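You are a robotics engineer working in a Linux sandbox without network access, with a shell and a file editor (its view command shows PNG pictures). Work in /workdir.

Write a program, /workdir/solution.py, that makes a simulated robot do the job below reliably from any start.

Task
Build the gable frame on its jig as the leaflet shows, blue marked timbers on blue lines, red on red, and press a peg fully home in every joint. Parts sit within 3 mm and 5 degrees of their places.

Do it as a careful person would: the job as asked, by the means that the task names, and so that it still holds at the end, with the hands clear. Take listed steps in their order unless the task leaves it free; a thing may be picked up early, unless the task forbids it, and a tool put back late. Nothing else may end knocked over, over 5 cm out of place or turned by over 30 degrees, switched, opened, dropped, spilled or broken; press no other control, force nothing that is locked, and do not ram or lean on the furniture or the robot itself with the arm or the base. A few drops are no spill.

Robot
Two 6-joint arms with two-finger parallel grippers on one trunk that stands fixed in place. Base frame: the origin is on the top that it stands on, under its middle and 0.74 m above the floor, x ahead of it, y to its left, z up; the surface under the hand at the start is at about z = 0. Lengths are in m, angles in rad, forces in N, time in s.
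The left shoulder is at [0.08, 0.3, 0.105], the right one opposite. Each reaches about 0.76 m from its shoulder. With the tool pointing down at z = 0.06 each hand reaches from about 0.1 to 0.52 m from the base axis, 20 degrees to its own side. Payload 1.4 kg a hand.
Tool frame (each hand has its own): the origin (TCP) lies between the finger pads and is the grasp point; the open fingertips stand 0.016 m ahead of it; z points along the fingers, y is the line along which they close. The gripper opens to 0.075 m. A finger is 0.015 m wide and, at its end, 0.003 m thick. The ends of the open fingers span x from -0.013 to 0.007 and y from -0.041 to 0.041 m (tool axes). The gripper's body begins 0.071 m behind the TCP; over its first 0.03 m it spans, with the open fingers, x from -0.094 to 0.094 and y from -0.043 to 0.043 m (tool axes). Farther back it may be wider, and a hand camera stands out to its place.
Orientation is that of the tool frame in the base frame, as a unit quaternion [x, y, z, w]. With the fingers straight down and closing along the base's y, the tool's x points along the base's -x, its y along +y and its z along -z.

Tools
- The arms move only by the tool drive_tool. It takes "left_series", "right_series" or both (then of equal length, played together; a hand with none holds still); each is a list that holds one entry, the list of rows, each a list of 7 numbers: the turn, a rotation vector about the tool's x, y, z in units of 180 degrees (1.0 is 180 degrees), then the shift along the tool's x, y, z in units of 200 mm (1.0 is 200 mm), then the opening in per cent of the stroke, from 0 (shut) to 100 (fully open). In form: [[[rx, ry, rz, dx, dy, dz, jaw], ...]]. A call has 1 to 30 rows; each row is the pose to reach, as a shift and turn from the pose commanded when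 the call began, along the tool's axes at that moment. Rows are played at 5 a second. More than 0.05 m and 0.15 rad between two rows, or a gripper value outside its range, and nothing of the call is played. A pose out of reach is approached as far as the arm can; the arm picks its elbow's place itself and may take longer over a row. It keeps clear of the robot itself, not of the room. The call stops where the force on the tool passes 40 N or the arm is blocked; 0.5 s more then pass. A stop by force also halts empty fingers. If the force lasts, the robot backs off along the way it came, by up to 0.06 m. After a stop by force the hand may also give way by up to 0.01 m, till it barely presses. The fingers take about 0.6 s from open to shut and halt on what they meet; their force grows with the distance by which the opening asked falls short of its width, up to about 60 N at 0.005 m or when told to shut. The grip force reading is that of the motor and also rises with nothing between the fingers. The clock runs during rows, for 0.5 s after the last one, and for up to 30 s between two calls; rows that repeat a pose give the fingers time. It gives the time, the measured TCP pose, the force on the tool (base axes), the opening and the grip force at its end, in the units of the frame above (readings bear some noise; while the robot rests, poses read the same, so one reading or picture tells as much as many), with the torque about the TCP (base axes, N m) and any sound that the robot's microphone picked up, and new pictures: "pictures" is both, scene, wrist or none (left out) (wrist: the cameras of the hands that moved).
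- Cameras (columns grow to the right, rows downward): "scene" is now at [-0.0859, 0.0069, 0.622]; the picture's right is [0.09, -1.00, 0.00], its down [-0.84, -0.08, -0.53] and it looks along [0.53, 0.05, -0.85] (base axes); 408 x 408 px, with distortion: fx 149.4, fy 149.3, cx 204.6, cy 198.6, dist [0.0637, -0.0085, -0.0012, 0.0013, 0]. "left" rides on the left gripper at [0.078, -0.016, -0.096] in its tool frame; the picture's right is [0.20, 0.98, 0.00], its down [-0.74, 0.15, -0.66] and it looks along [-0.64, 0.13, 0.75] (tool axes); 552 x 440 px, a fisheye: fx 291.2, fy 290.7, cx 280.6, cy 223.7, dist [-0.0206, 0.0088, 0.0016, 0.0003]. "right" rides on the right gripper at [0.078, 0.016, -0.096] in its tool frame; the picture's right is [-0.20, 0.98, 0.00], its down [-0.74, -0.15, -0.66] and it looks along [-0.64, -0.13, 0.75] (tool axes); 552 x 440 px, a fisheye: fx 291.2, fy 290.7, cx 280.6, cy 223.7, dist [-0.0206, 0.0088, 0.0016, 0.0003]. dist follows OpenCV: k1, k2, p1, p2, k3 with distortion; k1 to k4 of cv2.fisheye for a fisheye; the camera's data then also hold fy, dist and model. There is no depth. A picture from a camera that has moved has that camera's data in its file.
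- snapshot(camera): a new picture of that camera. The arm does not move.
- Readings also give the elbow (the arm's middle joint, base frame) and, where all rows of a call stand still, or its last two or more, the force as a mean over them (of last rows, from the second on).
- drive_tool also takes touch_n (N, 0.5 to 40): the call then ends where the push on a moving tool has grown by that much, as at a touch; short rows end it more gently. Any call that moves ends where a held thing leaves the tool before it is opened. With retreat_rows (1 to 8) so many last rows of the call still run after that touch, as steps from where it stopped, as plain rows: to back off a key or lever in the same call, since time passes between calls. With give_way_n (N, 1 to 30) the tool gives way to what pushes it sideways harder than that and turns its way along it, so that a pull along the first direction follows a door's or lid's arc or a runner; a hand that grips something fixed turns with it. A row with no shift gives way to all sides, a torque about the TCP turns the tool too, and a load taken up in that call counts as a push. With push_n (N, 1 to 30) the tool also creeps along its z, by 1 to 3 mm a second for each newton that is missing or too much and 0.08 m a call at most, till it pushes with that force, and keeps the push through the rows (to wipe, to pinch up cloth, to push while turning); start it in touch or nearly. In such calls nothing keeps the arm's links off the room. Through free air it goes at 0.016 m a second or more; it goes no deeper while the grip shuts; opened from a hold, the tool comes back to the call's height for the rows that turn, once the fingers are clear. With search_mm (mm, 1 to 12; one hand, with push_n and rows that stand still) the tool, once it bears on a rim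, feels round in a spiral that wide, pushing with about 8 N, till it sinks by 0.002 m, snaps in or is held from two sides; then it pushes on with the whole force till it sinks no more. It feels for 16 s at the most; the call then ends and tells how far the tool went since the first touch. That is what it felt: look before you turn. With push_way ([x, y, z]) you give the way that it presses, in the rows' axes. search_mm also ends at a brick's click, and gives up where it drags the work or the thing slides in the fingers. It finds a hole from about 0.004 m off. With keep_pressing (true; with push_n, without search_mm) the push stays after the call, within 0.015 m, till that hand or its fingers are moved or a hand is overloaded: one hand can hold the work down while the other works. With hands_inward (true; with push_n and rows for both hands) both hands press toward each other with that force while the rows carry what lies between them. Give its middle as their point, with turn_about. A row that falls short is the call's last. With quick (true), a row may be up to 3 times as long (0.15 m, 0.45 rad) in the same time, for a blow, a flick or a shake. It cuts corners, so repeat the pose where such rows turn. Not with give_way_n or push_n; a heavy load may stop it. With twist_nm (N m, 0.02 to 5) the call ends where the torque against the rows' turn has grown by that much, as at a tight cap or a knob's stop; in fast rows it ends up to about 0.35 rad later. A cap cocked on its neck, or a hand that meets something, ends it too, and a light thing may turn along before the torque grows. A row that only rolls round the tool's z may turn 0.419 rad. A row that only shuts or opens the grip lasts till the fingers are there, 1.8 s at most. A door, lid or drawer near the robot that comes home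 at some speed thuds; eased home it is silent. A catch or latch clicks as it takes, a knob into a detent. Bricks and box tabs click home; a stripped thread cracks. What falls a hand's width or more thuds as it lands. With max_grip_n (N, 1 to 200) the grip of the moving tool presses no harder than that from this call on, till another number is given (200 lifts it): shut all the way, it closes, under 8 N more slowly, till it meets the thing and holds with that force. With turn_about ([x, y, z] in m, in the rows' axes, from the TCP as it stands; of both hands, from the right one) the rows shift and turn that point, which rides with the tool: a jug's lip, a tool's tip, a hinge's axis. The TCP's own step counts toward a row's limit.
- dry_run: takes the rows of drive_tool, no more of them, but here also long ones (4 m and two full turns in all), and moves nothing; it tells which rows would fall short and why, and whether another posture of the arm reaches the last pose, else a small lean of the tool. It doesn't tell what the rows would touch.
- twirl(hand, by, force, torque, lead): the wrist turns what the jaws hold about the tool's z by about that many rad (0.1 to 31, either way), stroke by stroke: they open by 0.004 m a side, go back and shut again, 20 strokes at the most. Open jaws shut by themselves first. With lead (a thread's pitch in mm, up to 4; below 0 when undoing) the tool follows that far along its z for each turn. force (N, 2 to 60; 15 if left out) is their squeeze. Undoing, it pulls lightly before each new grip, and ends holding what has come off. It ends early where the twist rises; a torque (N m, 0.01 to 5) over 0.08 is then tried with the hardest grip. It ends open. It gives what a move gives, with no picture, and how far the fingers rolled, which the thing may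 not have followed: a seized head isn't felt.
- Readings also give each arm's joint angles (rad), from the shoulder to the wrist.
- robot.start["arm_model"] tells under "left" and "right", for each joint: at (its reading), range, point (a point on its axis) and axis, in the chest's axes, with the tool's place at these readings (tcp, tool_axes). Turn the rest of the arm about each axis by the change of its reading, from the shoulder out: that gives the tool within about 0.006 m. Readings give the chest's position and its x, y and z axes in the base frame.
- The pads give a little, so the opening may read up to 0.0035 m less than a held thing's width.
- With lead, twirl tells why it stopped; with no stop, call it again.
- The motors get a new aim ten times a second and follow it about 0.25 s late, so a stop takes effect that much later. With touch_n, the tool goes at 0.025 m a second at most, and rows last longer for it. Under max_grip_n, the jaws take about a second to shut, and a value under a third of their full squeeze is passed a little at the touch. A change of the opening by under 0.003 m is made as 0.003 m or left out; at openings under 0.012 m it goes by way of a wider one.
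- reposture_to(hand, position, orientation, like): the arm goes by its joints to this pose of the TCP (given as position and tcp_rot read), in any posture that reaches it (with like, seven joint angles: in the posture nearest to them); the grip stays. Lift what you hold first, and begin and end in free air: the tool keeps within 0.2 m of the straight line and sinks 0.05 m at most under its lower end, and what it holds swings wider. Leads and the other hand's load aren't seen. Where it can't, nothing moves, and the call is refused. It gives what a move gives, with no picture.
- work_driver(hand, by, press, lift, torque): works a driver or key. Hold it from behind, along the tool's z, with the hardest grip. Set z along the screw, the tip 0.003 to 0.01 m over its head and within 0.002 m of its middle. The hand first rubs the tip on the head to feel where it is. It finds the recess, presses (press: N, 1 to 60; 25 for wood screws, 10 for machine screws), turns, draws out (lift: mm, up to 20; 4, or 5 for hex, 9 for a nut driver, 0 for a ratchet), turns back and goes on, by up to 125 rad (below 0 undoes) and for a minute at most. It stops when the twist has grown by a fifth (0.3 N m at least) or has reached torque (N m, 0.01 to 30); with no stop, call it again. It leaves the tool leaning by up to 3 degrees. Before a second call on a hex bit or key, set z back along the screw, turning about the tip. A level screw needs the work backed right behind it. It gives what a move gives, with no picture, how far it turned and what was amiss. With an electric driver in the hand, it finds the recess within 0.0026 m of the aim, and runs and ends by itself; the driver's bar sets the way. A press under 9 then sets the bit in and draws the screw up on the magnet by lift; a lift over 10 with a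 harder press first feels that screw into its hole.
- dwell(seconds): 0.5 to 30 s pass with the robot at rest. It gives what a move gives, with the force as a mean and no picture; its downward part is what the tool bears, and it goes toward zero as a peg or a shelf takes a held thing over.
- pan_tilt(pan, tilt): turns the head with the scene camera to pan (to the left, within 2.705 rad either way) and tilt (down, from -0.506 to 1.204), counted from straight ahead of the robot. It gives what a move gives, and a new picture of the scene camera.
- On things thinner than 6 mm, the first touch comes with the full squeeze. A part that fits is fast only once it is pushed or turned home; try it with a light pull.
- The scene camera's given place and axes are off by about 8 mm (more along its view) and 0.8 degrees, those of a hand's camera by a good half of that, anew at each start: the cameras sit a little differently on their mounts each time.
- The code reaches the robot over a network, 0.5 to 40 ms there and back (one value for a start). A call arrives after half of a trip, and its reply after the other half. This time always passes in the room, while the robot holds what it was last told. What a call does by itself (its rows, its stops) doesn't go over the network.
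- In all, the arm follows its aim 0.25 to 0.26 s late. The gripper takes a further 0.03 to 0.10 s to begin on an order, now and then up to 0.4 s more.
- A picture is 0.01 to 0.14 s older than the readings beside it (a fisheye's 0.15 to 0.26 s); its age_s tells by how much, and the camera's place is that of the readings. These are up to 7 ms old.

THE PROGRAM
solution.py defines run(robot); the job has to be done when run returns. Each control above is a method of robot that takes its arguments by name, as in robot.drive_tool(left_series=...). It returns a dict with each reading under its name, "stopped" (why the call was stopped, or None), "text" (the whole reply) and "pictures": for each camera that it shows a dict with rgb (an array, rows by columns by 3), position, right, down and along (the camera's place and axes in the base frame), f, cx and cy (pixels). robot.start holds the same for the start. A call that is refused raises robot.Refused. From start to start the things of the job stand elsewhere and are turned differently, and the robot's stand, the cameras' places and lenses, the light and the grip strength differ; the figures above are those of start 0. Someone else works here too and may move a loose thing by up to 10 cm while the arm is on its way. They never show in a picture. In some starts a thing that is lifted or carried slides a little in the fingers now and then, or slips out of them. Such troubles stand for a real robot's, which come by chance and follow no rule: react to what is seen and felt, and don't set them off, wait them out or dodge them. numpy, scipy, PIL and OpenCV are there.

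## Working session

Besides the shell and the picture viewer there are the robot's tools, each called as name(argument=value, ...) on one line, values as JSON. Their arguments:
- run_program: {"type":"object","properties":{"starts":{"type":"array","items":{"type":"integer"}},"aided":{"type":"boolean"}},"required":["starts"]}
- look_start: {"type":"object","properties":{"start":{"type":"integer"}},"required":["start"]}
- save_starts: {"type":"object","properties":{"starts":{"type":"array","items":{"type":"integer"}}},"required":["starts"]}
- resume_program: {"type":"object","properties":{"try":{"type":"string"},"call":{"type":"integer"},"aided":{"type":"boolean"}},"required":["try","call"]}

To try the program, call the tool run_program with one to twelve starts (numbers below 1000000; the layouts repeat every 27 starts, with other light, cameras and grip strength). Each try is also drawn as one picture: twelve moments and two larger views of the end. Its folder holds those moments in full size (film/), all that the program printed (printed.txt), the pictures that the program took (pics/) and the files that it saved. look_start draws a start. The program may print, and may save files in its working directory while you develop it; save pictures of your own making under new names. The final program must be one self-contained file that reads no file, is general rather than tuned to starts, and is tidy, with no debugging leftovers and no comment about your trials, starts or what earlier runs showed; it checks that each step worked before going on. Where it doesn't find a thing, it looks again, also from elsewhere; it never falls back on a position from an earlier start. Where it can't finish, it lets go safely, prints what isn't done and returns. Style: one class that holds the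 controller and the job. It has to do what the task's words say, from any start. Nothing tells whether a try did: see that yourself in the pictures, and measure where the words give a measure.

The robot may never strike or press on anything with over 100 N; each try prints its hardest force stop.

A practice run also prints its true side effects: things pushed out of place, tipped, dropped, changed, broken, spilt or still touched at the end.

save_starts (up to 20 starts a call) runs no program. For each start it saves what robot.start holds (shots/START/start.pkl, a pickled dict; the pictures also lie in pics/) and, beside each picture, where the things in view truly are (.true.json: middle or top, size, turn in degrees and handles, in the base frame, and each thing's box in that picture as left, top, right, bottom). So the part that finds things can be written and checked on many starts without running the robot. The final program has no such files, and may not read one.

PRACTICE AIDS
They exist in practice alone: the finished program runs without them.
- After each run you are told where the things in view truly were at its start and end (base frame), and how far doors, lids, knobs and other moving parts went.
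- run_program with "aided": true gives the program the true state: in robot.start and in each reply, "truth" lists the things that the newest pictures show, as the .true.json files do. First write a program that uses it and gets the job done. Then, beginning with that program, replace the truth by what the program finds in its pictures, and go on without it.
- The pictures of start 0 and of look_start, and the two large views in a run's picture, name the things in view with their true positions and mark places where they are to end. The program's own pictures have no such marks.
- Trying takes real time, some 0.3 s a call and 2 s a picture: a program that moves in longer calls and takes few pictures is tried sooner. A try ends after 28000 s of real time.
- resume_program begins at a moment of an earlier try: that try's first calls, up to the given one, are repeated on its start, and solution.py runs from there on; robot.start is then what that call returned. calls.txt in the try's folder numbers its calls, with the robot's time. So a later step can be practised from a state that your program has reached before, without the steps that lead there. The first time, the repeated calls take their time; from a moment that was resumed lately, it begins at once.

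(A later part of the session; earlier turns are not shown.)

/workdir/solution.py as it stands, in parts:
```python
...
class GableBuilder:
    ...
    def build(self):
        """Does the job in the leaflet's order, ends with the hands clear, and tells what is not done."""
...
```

run_program(starts=[2,3,7,11,13,14], aided=true)

```text
start 2: the program ran to its end; ended at 1395 s after 653 calls; force stops 0; side effects: none; picture: runs/036_start2/film.png
truly, at the start (base frame, m): tie beam middle [0.358, 0.317, 0.01], turned 1.0 degrees; collar beam middle [0.255, 0.578, 0.01], turned 79.0 degrees; blue marked post middle [0.123, 0.514, 0.01], turned 12.0 degrees; blue marked brace middle [0.235, -0.211, 0.01], turned 0.0 degrees; blue marked rafter middle [0.275, -0.17, 0.01], turned 0.0 degrees; red marked post middle [0.406, -0.214, 0.01], turned -4.0 degrees; red marked brace middle [0.476, 0.465, 0.01], turned 18.0 degrees; red marked rafter middle [0.239, 0.4, 0.01], turned -14.0 degrees; oak peg middle [0.456, -0.154, 0.007], turned 91.0 degrees; oak peg middle [-0.004, -0.198, 0.007], turned -41.0 degrees; oak peg middle [0.502, -0.373, 0.007], turned -125.0 degrees; oak peg middle [0.085, -0.066, 0.007], turned 155.0 degrees; oak peg middle [0.425, -0.373, 0.007], turned 2.0 degrees; oak peg middle [0.504, -0.267, 0.007], turned -10.0 degrees; oak peg middle [0.355, -0.392, 0.007], turned 163.0 degrees; oak peg middle [0.233, -0.402, 0.007], turned -68.0 degrees
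truly, at the end (base frame, m): tie beam middle [0.269, 0.081, 0.022], turned -90.0 degrees; collar beam middle [0.341, 0.081, 0.022], turned -90.0 degrees; blue marked post middle [0.206, 0.186, 0.022], turned 0.0 degrees; blue marked brace middle [0.236, 0.153, 0.022], turned -45.0 degrees; blue marked rafter middle [0.331, 0.169, 0.022], turned -45.0 degrees; red marked post middle [0.207, -0.024, 0.022], turned 0.0 degrees; red marked brace middle [0.236, 0.008, 0.022], turned 45.0 degrees; red marked rafter middle [0.331, -0.006, 0.022], turned 45.0 degrees; oak peg middle [0.269, -0.024, 0.03], turned 54.0 degrees; oak peg middle [0.419, 0.082, 0.03], turned -7.0 degrees; oak peg middle [0.341, 0.003, 0.03], turned 44.0 degrees; oak peg middle [0.269, 0.041, 0.031], turned 32.0 degrees; oak peg middle [0.269, -0.069, 0.03], turned 34.0 degrees; oak peg middle [0.34, 0.159, 0.03], turned -51.0 degrees; peg block middle [0.275, -0.31, 0.013], turned -90.0 degrees; leaflet middle [0.587, 0.064, 0.133], turned -91.0 degrees
TROUBLE the left arm stopped short (out of reach) 539
TROUBLE a peg has moved 557
TROUBLE a peg has moved 614
 8 11 653

start 3: the program ran to its end; ended at 1544 s after 699 calls; force stops 0; side effects: none; picture: runs/036_start3/film.png
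truly, at the start (base frame, m): tie beam middle [0.345, 0.332, 0.01], turned -4.0 degrees; collar beam middle [0.248, 0.523, 0.01], turned 18.0 degrees; blue marked post middle [0.257, 0.433, 0.01], turned -2.0 degrees; blue marked brace middle [0.201, -0.225, 0.01], turned -4.0 degrees; blue marked rafter middle [0.337, -0.17, 0.01], turned -5.0 degrees; red marked post middle [0.415, -0.225, 0.01], turned 0.0 degrees; red marked brace middle [0.581, 0.41, 0.01], turned 0.0 degrees; red marked rafter middle [0.313, 0.386, 0.01], turned 2.0 degrees; oak peg middle [0.336, -0.397, 0.007], turned 64.0 degrees; oak peg middle [0.522, -0.224, 0.007], turned -114.0 degrees; oak peg middle [0.456, -0.409, 0.007], turned -143.0 degrees; oak peg middle [0.544, -0.174, 0.007], turned -171.0 degrees; oak peg middle [0.405, -0.256, 0.006], turned 30.0 degrees; oak peg middle [0.533, -0.053, 0.006], turned -20.0 degrees; oak peg middle [0.237, -0.426, 0.007], turned -132.0 degrees; oak peg middle [0.449, -0.287, 0.007], turned 134.0 degrees
truly, at the end (base frame, m): tie beam middle [0.319, 0.081, 0.022], turned -90.0 degrees; collar beam middle [0.391, 0.081, 0.022], turned -90.0 degrees; blue marked post middle [0.256, 0.185, 0.022], turned 1.0 degrees; blue marked brace middle [0.286, 0.153, 0.022], turned -44.0 degrees; blue marked rafter middle [0.381, 0.169, 0.022], turned -45.0 degrees; red marked post middle [0.257, -0.025, 0.022], turned 0.0 degrees; red marked brace middle [0.287, 0.008, 0.022], turned 45.0 degrees; red marked rafter middle [0.382, -0.007, 0.022], turned 45.0 degrees; oak peg middle [0.32, -0.069, 0.031], turned 42.0 degrees; oak peg middle [0.391, 0.159, 0.03], turned 70.0 degrees; oak peg middle [0.469, 0.082, 0.03], turned 129.0 degrees; oak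 peg middle [0.319, 0.041, 0.03], turned 39.0 degrees; oak peg middle [0.32, -0.024, 0.03], turned 61.0 degrees; oak peg middle [0.391, 0.003, 0.03], turned 44.0 degrees; peg block middle [0.325, -0.313, 0.013], turned -90.0 degrees; folded work shorts middle [0.152, -0.76, 0.024], turned 1.0 degrees
TROUBLE a peg has moved 329
TROUBLE a peg has moved 426
TROUBLE the fingers missed the peg 595
TROUBLE the right arm finds no free way 656
TROUBLE the right arm finds no free way 665
 8 11 699

start 7: the program ran to its end; ended at 1687 s after 788 calls; force stops 1, the hardest at 40 N; side effects: none; picture: runs/036_start7/film.png
truly, at the start (base frame, m): tie beam middle [0.388, 0.344, 0.01], turned -1.0 degrees; collar beam middle [0.289, 0.502, 0.01], turned -2.0 degrees; blue marked post middle [0.375, 0.584, 0.01], turned -18.0 degrees; blue marked brace middle [0.285, -0.225, 0.01], turned 0.0 degrees; blue marked rafter middle [0.308, -0.18, 0.01], turned -3.0 degrees; red marked post middle [0.578, -0.252, 0.01], turned 25.0 degrees; red marked brace middle [0.471, 0.442, 0.01], turned -1.0 degrees; red marked rafter middle [0.385, 0.388, 0.01], turned 1.0 degrees; oak peg middle [0.12, -0.141, 0.007], turned 103.0 degrees; oak peg middle [0.3, -0.264, 0.007], turned -19.0 degrees; oak peg middle [0.446, -0.404, 0.007], turned -148.0 degrees; oak peg middle [0.415, -0.132, 0.012], turned -70.0 degrees; oak peg middle [0.347, -0.135, 0.012], turned -99.0 degrees; oak peg middle [0.492, -0.143, 0.006], turned -99.0 degrees; oak peg middle [0.563, -0.146, 0.006], turned 126.0 degrees; oak peg middle [0.474, -0.214, 0.007], turned -54.0 degrees
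truly, at the end (base frame, m): tie beam middle [0.368, 0.08, 0.022], turned -90.0 degrees; collar beam middle [0.44, 0.08, 0.022], turned -90.0 degrees; blue marked post middle [0.306, 0.185, 0.022], turned 0.0 degrees; blue marked brace middle [0.336, 0.152, 0.022], turned -45.0 degrees; blue marked rafter middle [0.43, 0.167, 0.022], turned -45.0 degrees; red marked post middle [0.306, -0.025, 0.022], turned 0.0 degrees; red marked brace middle [0.335, 0.007, 0.022], turned 45.0 degrees; red marked rafter middle [0.431, -0.008, 0.022], turned 45.0 degrees; oak peg middle [0.3, -0.264, 0.007], turned -19.0 degrees; oak peg middle [0.44, 0.158, 0.03], turned 20.0 degrees; oak peg middle [0.368, 0.23, 0.03], turned 78.0 degrees; oak peg middle [0.273, -0.131, 0.006], turned -89.0 degrees; peg block middle [0.375, -0.31, 0.013], turned -90.0 degrees; folded work shorts middle [0.202, -0.76, 0.024], turned 1.0 degrees; folded work shorts middle [0.21, -0.766, 0.008], turned -1.0 degrees
TROUBLE a peg has moved 273
TROUBLE a peg has moved 360
TROUBLE a peg has moved 429
TROUBLE a peg has moved 582
TROUBLE a peg has moved 587
TROUBLE a peg has moved 592
TROUBLE a peg has moved 596
TROUBLE a peg has moved 601
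TROUBLE a peg has moved 605
TROUBLE a peg has moved 641
TROUBLE a peg has moved 645
TROUBLE a peg has moved 649
TROUBLE a peg has moved 701
TROUBLE a peg has moved 705
TROUBLE the fingers missed the peg 715
TROUBLE the fingers missed the peg 778
CRASH Traceback (most recent call last):
  File "solution.py", line 2174, in run
    try: g.build()
         ~
CRASH Traceback (most recent call last):
  File "solution.py", line 2174, in run
    try: g.build()
         ~~~~~~~^^
  File "solution.py", line 2095, in build
    self.persist(self.place_peg)
    ~~~~~~~~~~~~^^^^^^^^^^^^^^^^
  File "solution.py", line 1562, in persist
    return step(*arguments)
  File "solution.py", line 2070, in place_peg
    self.drag_peg(plan.peg)
    ~~~~~~~~~~~~~^^^^^^^^^^
  File "solution.py", line 1868, in drag_peg
    self.steer(arm, view, shift(z=-6 * MM) @ peg.pose @ tool, pace=0.005)
                          ~~~~~~~~~~~~~~~~~^~~~~~~~~~
ValueError: matmul: Input operand 1 does not have enough dimensions (has 0, gufunc core with signature (n?,k),(k,m?)->(n?,m?) requires 1)

 8 9 788

start 11: the program ran to its end; ended at 1132 s after 521 calls; force stops 0; side effects: frame peg is still touched; picture: runs/036_start11/film.png
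truly, at the start (base frame, m): tie beam middle [0.388, 0.264, 0.01], turned -1.0 degrees; collar beam middle [0.38, 0.504, 0.01], turned 150.0 degrees; blue marked post middle [0.192, 0.336, 0.01], turned 15.0 degrees; blue marked brace middle [0.293, -0.278, 0.01], turned 3.0 degrees; blue marked rafter middle [0.374, -0.232, 0.01], turned 2.0 degrees; red marked post middle [0.483, -0.281, 0.01], turned -5.0 degrees; red marked brace middle [0.556, 0.383, 0.01], turned -10.0 degrees; red marked rafter middle [0.458, 0.324, 0.01], turned -1.0 degrees; oak peg middle [0.168, -0.107, 0.007], turned 104.0 degrees; oak peg middle [0.17, -0.253, 0.007], turned 111.0 degrees; oak peg middle [0.207, -0.425, 0.007], turned -65.0 degrees; oak peg middle [0.669, -0.238, 0.007], turned -76.0 degrees; oak peg middle [0.269, -0.443, 0.007], turned 22.0 degrees; oak peg middle [0.622, -0.254, 0.007], turned 149.0 degrees; oak peg middle [0.165, -0.345, 0.007], turned 100.0 degrees; oak peg middle [0.551, -0.186, 0.007], turned -18.0 degrees
truly, at the end (base frame, m): tie beam middle [0.369, 0.031, 0.022], turned -90.0 degrees; collar beam middle [0.441, 0.031, 0.022], turned -90.0 degrees; blue marked post middle [0.306, 0.136, 0.022], turned 0.0 degrees; blue marked brace middle [0.336, 0.103, 0.022], turned -45.0 degrees; blue marked rafter middle [0.431, 0.119, 0.022], turned -45.0 degrees; red marked post middle [0.306, -0.074, 0.022], turned 0.0 degrees; red marked brace middle [0.336, -0.042, 0.022], turned 45.0 degrees; red marked rafter middle [0.431, -0.057, 0.022], turned 45.0 degrees; oak peg middle [0.369, -0.009, 0.03], turned 70.0 degrees; oak peg middle [0.369, 0.071, 0.03], turned 123.0 degrees; oak peg middle [0.368, 0.181, 0.03], turned 93.0 degrees; oak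 peg middle [0.669, -0.238, 0.007], turned -76.0 degrees; oak peg middle [0.369, -0.119, 0.031], turned 29.0 degrees; oak peg middle [0.528, -0.059, 0.018], turned 176.0 degrees; oak peg middle [0.323, -0.382, 0.111], turned 140.0 degrees; oak peg middle [0.551, -0.186, 0.007], turned -18.0 degrees
TROUBLE the right arm stopped short (stopped in row 25 (right hand): the held thing left the tool; the command
TROUBLE the right arm finds no free way 496
TROUBLE the right arm finds no free way 499
TROUBLE the right arm finds no free way 502
TROUBLE the right arm finds no free way 505
TROUBLE the right arm finds no free way 508
TROUBLE the right arm finds no free way 510
TROUBLE the right arm finds no free way 512
TROUBLE the right arm finds no free way 514
Stopped: the right arm finds no free way.
TROUBLE the right arm finds no free way 516
TROUBLE the right arm finds no free way 518
TROUBLE the right arm finds no free way 520
 8 7 521

start 13: the program ran to its end; ended at 2411 s after 1014 calls; force stops 0; side effects: none; picture: runs/036_start13/film.png
truly, at the start (base frame, m): tie beam middle [0.467, 0.337, 0.01], turned 2.0 degrees; collar beam middle [0.415, 0.569, 0.01], turned 179.0 degrees; blue marked post middle [0.271, 0.48, 0.01], turned -159.0 degrees; blue marked brace middle [0.285, -0.225, 0.01], turned 0.0 degrees; blue marked rafter middle [0.342, -0.183, 0.01], turned -1.0 degrees; red marked post middle [0.674, -0.213, 0.01], turned -163.0 degrees; red marked brace middle [0.595, 0.484, 0.01], turned 130.0 degrees; red marked rafter middle [0.346, 0.387, 0.01], turned -1.0 degrees; oak peg middle [0.562, -0.197, 0.007], turned -124.0 degrees; oak peg middle [0.484, -0.133, 0.012], turned -85.0 degrees; oak peg middle [0.553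, -0.276, 0.007], turned -163.0 degrees; oak peg middle [0.23, -0.286, 0.007], turned -49.0 degrees; oak peg middle [0.548, -0.347, 0.007], turned -40.0 degrees; oak peg middle [0.335, -0.401, 0.007], turned 19.0 degrees; oak peg middle [0.361, -0.131, 0.006], turned -84.0 degrees; oak peg middle [0.463, -0.422, 0.007], turned 24.0 degrees
truly, at the end (base frame, m): tie beam middle [0.368, 0.081, 0.022], turned -90.0 degrees; collar beam middle [0.442, 0.083, 0.022], turned -91.0 degrees; blue marked post middle [0.306, 0.186, 0.022], turned 0.0 degrees; blue marked brace middle [0.336, 0.153, 0.022], turned -45.0 degrees; blue marked rafter middle [0.433, 0.171, 0.022], turned -43.0 degrees; red marked post middle [0.306, -0.024, 0.022], turned 0.0 degrees; red marked brace middle [0.336, 0.008, 0.022], turned 45.0 degrees; red marked rafter middle [0.431, -0.007, 0.022], turned 45.0 degrees; oak peg middle [0.303, -0.024, 0.03], turned 33.0 degrees; oak peg middle [0.441, 0.005, 0.039], turned -17.0 degrees; oak peg middle [0.368, 0.121, 0.03], turned 56.0 degrees; oak peg middle [0.396, -0.131, 0.006], turned -81.0 degrees; oak peg middle [0.368, 0.041, 0.03], turned 49.0 degrees; oak peg middle [0.368, -0.024, 0.03], turned 22.0 degrees; oak peg middle [0.368, -0.069, 0.03], turned 39.0 degrees; peg block middle [0.375, -0.304, 0.013], turned -92.0 degrees
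TROUBLE the fingers missed the peg 614
TROUBLE the fingers missed the peg 625
TROUBLE the fingers missed the peg 716
TROUBLE a peg has moved 770
TROUBLE a peg has moved 774
TROUBLE the fingers missed the peg 836
TROUBLE a peg has moved 892
TROUBLE the fingers missed the peg 952
TROUBLE a peg has moved 1007
TROUBLE a peg has moved 1011
Stopped: a peg has moved.
 8 10 1014

start 14: the program ran to its end; ended at 1432 s after 689 calls; force stops 0; side effects: none; picture: runs/036_start14/film.png
truly, at the start (base frame, m): tie beam middle [0.41, 0.323, 0.01], turned 0.0 degrees; collar beam middle [0.176, 0.472, 0.01], turned 179.0 degrees; blue marked post middle [0.295, 0.593, 0.01], turned -50.0 degrees; blue marked brace middle [0.285, -0.225, 0.01], turned 0.0 degrees; blue marked rafter middle [0.334, -0.181, 0.01], turned 2.0 degrees; red marked post middle [0.583, -0.192, 0.01], turned 12.0 degrees; red marked brace middle [0.554, 0.482, 0.01], turned -109.0 degrees; red marked rafter middle [0.31, 0.396, 0.01], turned 12.0 degrees; oak peg middle [0.211, -0.368, 0.007], turned 54.0 degrees; oak peg middle [0.564, -0.275, 0.007], turned 128.0 degrees; oak peg middle [0.586, -0.331, 0.007], turned 14.0 degrees; oak peg middle [0.367, -0.364, 0.006], turned -101.0 degrees; oak peg middle [0.567, -0.066, 0.006], turned -17.0 degrees; oak peg middle [0.466, -0.328, 0.025], turned 54.0 degrees; oak peg middle [0.272, -0.394, 0.007], turned -101.0 degrees; oak peg middle [0.515, -0.305, 0.007], turned 80.0 degrees
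truly, at the end (base frame, m): tie beam middle [0.369, 0.081, 0.022], turned -90.0 degrees; collar beam middle [0.441, 0.08, 0.022], turned -90.0 degrees; blue marked post middle [0.307, 0.186, 0.022], turned 0.0 degrees; blue marked brace middle [0.337, 0.153, 0.022], turned -45.0 degrees; blue marked rafter middle [0.432, 0.168, 0.022], turned -45.0 degrees; red marked post middle [0.306, -0.024, 0.022], turned 0.0 degrees; red marked brace middle [0.336, 0.008, 0.022], turned 45.0 degrees; red marked rafter middle [0.431, -0.008, 0.022], turned 44.0 degrees; oak peg middle [0.369, 0.04, 0.03], turned 49.0 degrees; oak peg middle [0.368, -0.024, 0.03], turned 66.0 degrees; oak peg middle [0.369, 0.12, 0.03], turned 16.0 degrees; oak peg middle [0.567, -0.066, 0.006], turned -17.0 degrees; oak peg middle [0.303, -0.024, 0.03], turned 118.0 degrees; oak peg middle [0.368, -0.069, 0.03], turned 36.0 degrees; oak peg middle [0.441, 0.158, 0.03], turned 47.0 degrees; oak peg middle [0.517, -0.133, 0.006], turned -107.0 degrees
TROUBLE the red brace has slid in the fingers 174
TROUBLE the right arm does not reach there 579
TROUBLE the fingers missed the peg 679
CRASH Traceback (most recent call last):
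  File "solution.py", line 2174, in run
    try: g.build()
         ~
CRASH Traceback (most recent call last):
  File "solution.py", line 2174, in run
    try: g.build()
         ~~~~~~~^^
  File "solution.py", line 2095, in build
    self.persist(self.place_peg)
    ~~~~~~~~~~~~^^^^^^^^^^^^^^^^
  File "solution.py", line 1562, in persist
    return step(*arguments)
  File "solution.py", line 2070, in place_peg
    self.drag_peg(plan.peg)
    ~~~~~~~~~~~~~^^^^^^^^^^
  File "solution.py", line 1868, in drag_peg
    self.steer(arm, view, shift(z=-6 * MM) @ peg.pose @ tool, pace=0.005)
                          ~~~~~~~~~~~~~~~~~^~~~~~~~~~
ValueError: matmul: Input operand 1 does not have enough dimensions (has 0, gufunc core with signature (n?,k),(k,m?)->(n?,m?) requires 1)

 8 9 689
```

```bash
cd /workdir && cat > dev/build.sh <<'E'
#!/bin/bash
# build.sh [experiment file]: without an argument, the clean solution (debug lines = single-quoted prints and dumps are dropped)
cd /workdir; if [ -z "$1" ]; then cat src/*.py | grep -vE "^\s*(print\('|dump\()" > solution.py; else cat src/*.py dev/hook.py $1 > solution.py; fi
python3 -c "import ast;ast.parse(open('solution.py').read())" && wc -l solution.py
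E
cat dev/plog.py; python3 dev/plog.py 036_start2 036_start3 036_start7 | cut -c1-200
```

```text
import sys,re
# one line per peg from a log
for run in sys.argv[1:]:
    print(run); cur=''
    for l in open(f'/workdir/runs/{run}/log.txt'):
        t=l.split()
        if not t: continue
        if t[0]=='peg': print(cur); cur=f'{t[1]} c{t[2]} {t[3][0]}{float(t[4])*1e3:.0f}{t[5][0]} '
        elif t[0]=='joint': cur+=re.search(r'\((-?\d+, -?\d+)\)\) ([\d.]+)',l).expand(r'J\1 t\2 ').replace(', ',','); nom=[float(x) for x in l.split('[')[-1].strip(']\n').split()]
        elif t[0]=='across': cur+=f'a{t[3]}'+re.sub(r'\s+',' ',l[l.index('['):].strip())+' '
        elif t[0]=='entered': e=[float(x) for x in l.split('[')[-1].strip(']\n').split()]; cur+=f'E{t[1]}({e[0]-nom[0]:.1f},{e[2]-nom[2]:.1f}) h'
        elif t[0].isdigit() and ' h' in cur[-22:] and 'cl' not in cur[-22:] and '[[' not in l: cur+=l.split()[-1].strip(']')+' '
        elif t[0]=='clearance': cur+=f'cl{float(t[1]):.0f} '
        elif t[0]=='checked': cur+=f'chk{t[3]}:{t[-1].strip("]")} ' if t[-1]!=']' else f'chk{t[3]}:{t[-2]} '
        elif t[0] in('TROUBLE','GAVE','~'): cur+='\n  **'+l.strip()[:110]+'** '
        elif t[0]=='!': cur+='! '
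    print(cur)
036_start2

229 c0.7 r8T J0,-150 t0.26 a1.0[ 0.7 -0. -2.3] E0(-0.1,-1.9) h0.1 cl3 chk0.81:0.3 
258 c0.7 r8T J0,150 t0.26 a1.0[ 0.1 -0. -3. ] E0(-0.1,-2.0) h-0.2 cl3 chk0.9:0.2 
285 c0.8 r8T J72,-78 t0.26 a1.0[ 0.1 -0. -2.4] E0(-0.1,2.0) h-3.5 cl7 chk0.95:0.1 
314 c0.9 r8T J72,78 t0.26 a1.0[ 0.3 -0. -0.2] E0(-1.1,0.6) h-0.5 cl5 chk0.81:-0.8 
342 c1.0 r8T J0,-40 t0.26 a1.0[-0. -0. 1.] E2(-0.0,-0.7) h0.2 cl4 chk0.95:-0.2 
387 c1.0 r8T J0,40 t0.26 a1.0[ 1.2 -0. -3.9] E0(-0.3,-3.3) h cl2 chk1.0:-0.5 
416 c1.1 r8T J-65,-105 t0.26 a1.0[ 0.1 -0. -3.1] E3(-0.9,-1.9) h0.2 cl3 chk1.0:0. 
465 c1.3 r8T J-65,105 t0.26 a0.89[-1. 0. -1.2] E1(-0.9,-1.7) h0.1 cl3 chk0.95:-0.4 
498 c3.8 r8T J0,-105 t0.26 a1.0[ 0.7 -0. -0.3] E0(0.4,-0.6) h0.1 cl4 chk0.86:1.3 
526 c-17.9 l13T chk0.76:1.1 cl7 chk0.86:0.2 
538 c8.1 l13F ! 
  **TROUBLE the left arm stopped short (out of reach) 539** 
542 c8.4 l13F 
554 c0.7 r8T 
  **TROUBLE a peg has moved 557** 
559 c1.4 r8T J0,105 t0.26 a1.0[-1.9 -0. 0. ] E0(-0.6,2.3) h-1.3 cl7 chk0.71:1.3 
585 c-17.9 l13T chk0.81:1. ! ! cl7 chk0.9:0.4 
599 c15.5 l13F 
611 c0.7 r8T 
  **TROUBLE a peg has moved 614** 
617 c1.9 r8T J150,0 t0.26 a1.0[-0.2 0. 0.3] E1(-0.2,-0.0) h-0.4 cl5 chk0.86:0.7 
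036_start3

233 c0.7 r8T J0,-150 t0.26 a1.0[-1.3 -0. -1. ] E0(-1.9,-1.3) h0.1 cl3 chk1.0:-0.1 
261 c0.7 r8T J0,150 t0.26 a0.82[ 1.2 0. -0.8] E0(0.2,-1.7) h cl3 chk0.95:-0.2 
290 c0.7 r8T J72,-78 t0.26 a0.91[-0.7 -0. 1. ] E1(-0.9,-1.1) h0.1 cl4 chk0.95:-0.1 
326 c0.8 r8T 
  **TROUBLE a peg has moved 329** 
332 c1.1 r8T J72,78 t0.26 a0.83[-0.3 0. -4.1] E0(-1.6,-2.2) h-0.5 cl2 chk0.86:0.4 
358 c1.1 r8T J0,-40 t0.26 a0.86[ 0.7 0. -3.5] E2(-0.0,-4.5) h-0.5 cl0 chk1.0:0.5 
396 c1.2 r8T J0,40 t0.26 a0.88[-1.2 -0. -1.5] E0(-1.4,-0.9) h0.4 cl4 chk1.0:-0.6 
423 c1.3 r8T 
  **TROUBLE a peg has moved 426** 
429 c1.1 r8T J-65,-105 t0.26 a0.75[-0.3 0. -2.2] E0(-0.5,0.2) h-1.6 cl5 chk0.9:0.5 
457 c1.6 r8T J-65,105 t0.26 a1.0[-0.8 0. 0.2] E2(-1.0,1.4) h-1.2 cl6 chk1.0:-0.5 
499 c8.3 r13F 
512 c0.9 r8T J0,-105 t0.26 a0.9[-0.3 -0. -2.8] E1(-0.8,-3.4) h-0.1 cl1 chk0.86:1.2 
544 c9.4 r13F 
557 c0.8 r8T J0,105 t0.26 a1.0[-1.3 -0. -1.9] E0(-0.9,1.7) h-4.8 cl6 chk0.95:-0. 
585 c14.8 r13F 
  **TROUBLE the fingers missed the peg 595** 
648 c19.6 r13F ! 
  **TROUBLE the right arm finds no free way 656** 
665 c1.7 r8T 
  **TROUBLE the right arm finds no free way 665** 
668 c2.6 r8T J150,0 t0.26 a0.83[ 0.9 0. -5.6] E0(-0.9,-4.7) h-0.4 cl0 chk0.9:0.4 
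036_start7

270 c0.8 r8T 
  **TROUBLE a peg has moved 273** 
276 c1.1 r8T J0,-150 t0.4 a0.89[ 0.4 -0. 1.5] E1(0.2,0.9) h-0.6 cl6 chk0.9:-0.1 
312 c1.3 r8T J0,150 t0.26 a1.0[-1.3 -0. -2. ] E2(-1.5,-2.6) h0.3 cl2 chk0.95:-0.5 
357 c1.4 r8T 
  **TROUBLE a peg has moved 360** 
362 c1.8 r8T J72,-78 t0.4 a0.9[ 1.6 -0. 3.4] E1(2.3,-1.2) h0.4 cl5 chk0.81:-0.2 
397 c5.2 r8T J72,78 t0.26 a1.0[-2.4 -0. -2.1] E0(-1.8,-1.2) h0.2 cl3 chk0.95:-0.7 
426 c6.4 r13F 
  **TROUBLE a peg has moved 429** 
431 c6.7 r8T J0,-40 t0.26 a1.0[-2.2 -0. -4.1] E2(-3.3,-2.5) h-0.4 cl2 chk0.86:-0.5 
475 c6.7 r13F 
488 c0.9 r8T J0,40 t0.26 a1.0[-1.5 -0. -1.8] E1(-0.8,-0.0) h-2.6 cl5 chk0.95:0.1 
524 c6.7 r13F 
537 c0.8 r8T J-65,-105 t0.26 a1.0[-0.2 0. 0.7] E2(0.2,-1.9) h0.5 cl3 chk1.0:-0.3 
580 c10.0 l13F 
  **TROUBLE a peg has moved 582** 
584 c3.7 r8T 
  **TROUBLE a peg has moved 587** 
590 c6.9 r13F 
  **TROUBLE a peg has moved 592** 
594 c4.6 r8T 
  **TROUBLE a peg has moved 596** 
599 c8.2 r13F 
  **TROUBLE a peg has moved 601** 
603 c13.3 r35F 
  **TROUBLE a peg has moved 605** 
608 c0.8 r8T J-65,105 t0.26 a1.0[ 0.4 -0. -0.8] E0(0.2,-1.1) h0.1 cl4 chk1.0:-0.5 
638 cinf r8F 
  **TROUBLE a peg has moved 641** 
643 cinf r8F 
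  **TROUBLE a peg has moved 645** 
647 cinf r8F 
  **TROUBLE a peg has moved 649** 
651 c6.0 r8F 
663 c0.8 r8T J0,-105 t0.26 a1.0[-1.2 -0. -0.3] E1(-1.2,-0.8) h0.2 cl4 chk0.9:0.9 
698 c6.4 r13F 
  **TROUBLE a peg has moved 701** 
703 c6.8 r13F 
  **TROUBLE a peg has moved 705** 
707 c13.7 r13F 
  **TROUBLE the fingers missed the peg 715** 
768 c15.1 r35F ! 
  **TROUBLE the fingers missed the peg 778** 
781 cinf r8F 
```

```bash
cd /workdir && python3 dev/plog.py 036_start11 036_start13 036_start14 | cut -c1-200
```

```text
036_start11

261 c-17.9 r13T J-65,-105 t0.26000000000000006 E1(-0.3,-0.7) h-0.8 cl4 chk1.0:-0.7 
284 c0.7 r8T J0,-150 t0.4 a1.0[-0.2 -0. -1.2] E1(-1.6,-1.7) h cl3 chk0.9:0. 
319 c0.7 r8T J0,150 t0.26 a1.0[ 0.3 -0. -5.2] E1(-1.2,-5.5) h0.3 cl-1 chk1.0:-0.1 
356 c0.8 r8T J72,-78 t0.4 a1.0[-1.9 -0. -3.1] E0(-2.9,-1.8) h0.8 cl2 chk0.9:-0.3 
384 c1.0 r8T J72,78 t0.26 a1.0[ 0.7 0. -3. ] E0(1.2,0.9) h-1.8 cl6 chk0.9:-0. 
412 c2.0 r8T J0,-40 t0.26 a1.0[-2. -0. -2.1] E0(-2.4,-0.5) h cl4 chk0.95:0.4 
441 c2.4 r8T J0,40 t0.26 ! 
  **TROUBLE the right arm stopped short (stopped in row 25 (right hand): the held thing left the tool; the command** 
453 c4.6 r8T J0,40 t0.26 a1.0[-2.5 -0. -2.5] E1(-3.5,-0.5) h-0.2 cl4 chk0.95:0.1 
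489 c7.1 r13F 
  **TROUBLE the right arm finds no free way 496** 
  **TROUBLE the right arm finds no free way 499** 
  **TROUBLE the right arm finds no free way 502** 
  **TROUBLE the right arm finds no free way 505** 
  **TROUBLE the right arm finds no free way 508** 
  **TROUBLE the right arm finds no free way 510** 
  **TROUBLE the right arm finds no free way 512** 
  **TROUBLE the right arm finds no free way 514** 
  **TROUBLE the right arm finds no free way 516** 
  **TROUBLE the right arm finds no free way 518** 
  **TROUBLE the right arm finds no free way 520** 
036_start13

274 c0.7 r8T J0,-150 t0.26 a1.0[-0.2 -0. -2. ] E0(-0.5,-1.5) h cl3 chk1.0:-0.3 
301 c0.7 r8T J0,150 t0.26 a1.0[-1.9 -0. -2.5] E0(-2.7,-0.6) h-1.4 cl4 chk1.0:-0.2 
328 c0.8 r8T J72,-78 t0.26 a1.0[-1.9 -0. -3.5] E0(-4.8,-0.0) h12.5 ! 1.2 cl4 chk0.33:0. 
363 c0.8 r8T J72,78 t0.26 a0.91[-0.7 -0. -0.9] E1(-0.5,-2.3) h0.4 cl2 chk1.0:-0.2 
396 c0.9 r8T J0,-40 t0.26 a1.0[-0.9 -0. -1.7] E0(-0.9,-1.1) h-1.5 cl4 chk0.95:-0.1 
425 c1.1 r8T J0,40 t0.26 a0.9[-0.9 -0. 1.1] E3(-0.9,1.0) h-0.8 cl6 chk0.95:-0.9 
476 c1.7 r8T J-65,-105 t0.26 a1.0[-0.6 -0. 0.8] E0(-0.5,2.0) h cl7 chk1.0:-0.1 
506 c6.2 r13F 
519 c0.8 r8T J-65,105 t0.26 a1.0[ 0.2 -0. -1.5] E1(-1.0,-1.5) h-0.3 cl3 chk1.0:-0.5 
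553 c6.9 r8F 
566 c0.8 r8T J0,-105 t0.26 a1.0[-1.9 -0. -2.1] E0(-1.4,-0.3) h-2.9 cl4 chk0.76:2. 
592 c-17.8 r13T chk0.9:0.1 cl5 chk0.86:0.8 
605 c9.7 r8T 
  **TROUBLE the fingers missed the peg 614** 
617 c13.7 r13F 
  **TROUBLE the fingers missed the peg 625** 
678 c8.7 r8T J0,105 t0.26 a1.0[-0.9 -0. -2.6] E0(-1.6,-0.1) h cl4 chk1.0:-0.1 
707 c17.7 r35F 
  **TROUBLE the fingers missed the peg 716** 
768 cinf r8F 
  **TROUBLE a peg has moved 770** 
772 c11.1 l13F 
  **TROUBLE a peg has moved 774** 
827 c14.3 r35F 
  **TROUBLE the fingers missed the peg 836** 
889 c10.7 r13F 
  **TROUBLE a peg has moved 892** 
943 c14.3 r35F 
  **TROUBLE the fingers missed the peg 952** 
1005 cinf r8F 
  **TROUBLE a peg has moved 1007** 
1009 c11.1 l13F 
  **TROUBLE a peg has moved 1011** 
036_start14

  **TROUBLE the red brace has slid in the fingers 174** 
267 c-17.9 r13T J-65,-105 t0.26 E2(-4.0,-2.2) h-0.9 cl2 chk1.0:0.1 
301 c0.7 r8T J0,-150 t0.26 a1.0[-0.5 -0. -3.8] E1(-1.3,-1.9) h cl3 chk0.86:-0.2 
336 c0.7 r8T J0,150 t0.26 a1.0[ 0.4 -0. -1.2] E6(-0.3,-3.1) h cl2 chk1.0:-0.3 
405 c1.0 r8T J72,-78 t0.26 a0.75[-0.4 0. -0.9] E2(0.2,0.8) h-1.4 cl6 chk0.81:-0.4 
450 c1.4 r8T J72,78 t0.26 a1.0[ 1.6 -0. -1.2] E1(1.0,-3.7) h cl1 chk0.76:0.3 
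483 c1.7 r8T J0,-40 t0.26 a0.75[-0.4 0. -2. ] E1(-0.8,-2.1) h0.2 cl3 chk0.81:0.8 
516 c1.8 r8T J0,40 t0.26 a1.0[-2. -0. -0.6] E4(-1.6,-1.8) h0.2 cl3 chk0.95:0.4 
572 c2.5 r8T J-65,105 t0.26 
  **TROUBLE the right arm does not reach there 579** 
588 c1.1 r8T J-65,105 t0.26 a0.88[ 0.4 0. -1.3] E0(0.1,0.9) h6.5 -1.1 cl6 chk0.9:-0.2 
619 c6.6 r13F 
632 c0.8 r8T J0,-105 t0.26 a0.8[ 0.8 -0. -2.6] E0(0.6,-1.5) h-2.9 cl4 chk0.86:1.3 
658 c-17.8 r13T chk1.0:0.4 cl7 chk0.9:0.5 
671 c13.7 r13F 
  **TROUBLE the fingers missed the peg 679** 
682 cinf r8F 
```

```bash
cd /workdir; ls; wc -l src/*
```

```text
dev
pics
runs
shots
solution.py
src
start0
tmp
   231 src/a_geometry.py
   184 src/b_parts.py
   383 src/c_vision.py
   157 src/d_control.py
   227 src/e_motion.py
   232 src/f_survey.py
   152 src/g_grasp.py
   200 src/h_timbers.py
   314 src/i_pegs.py
    40 src/j_job.py
  2120 total
```

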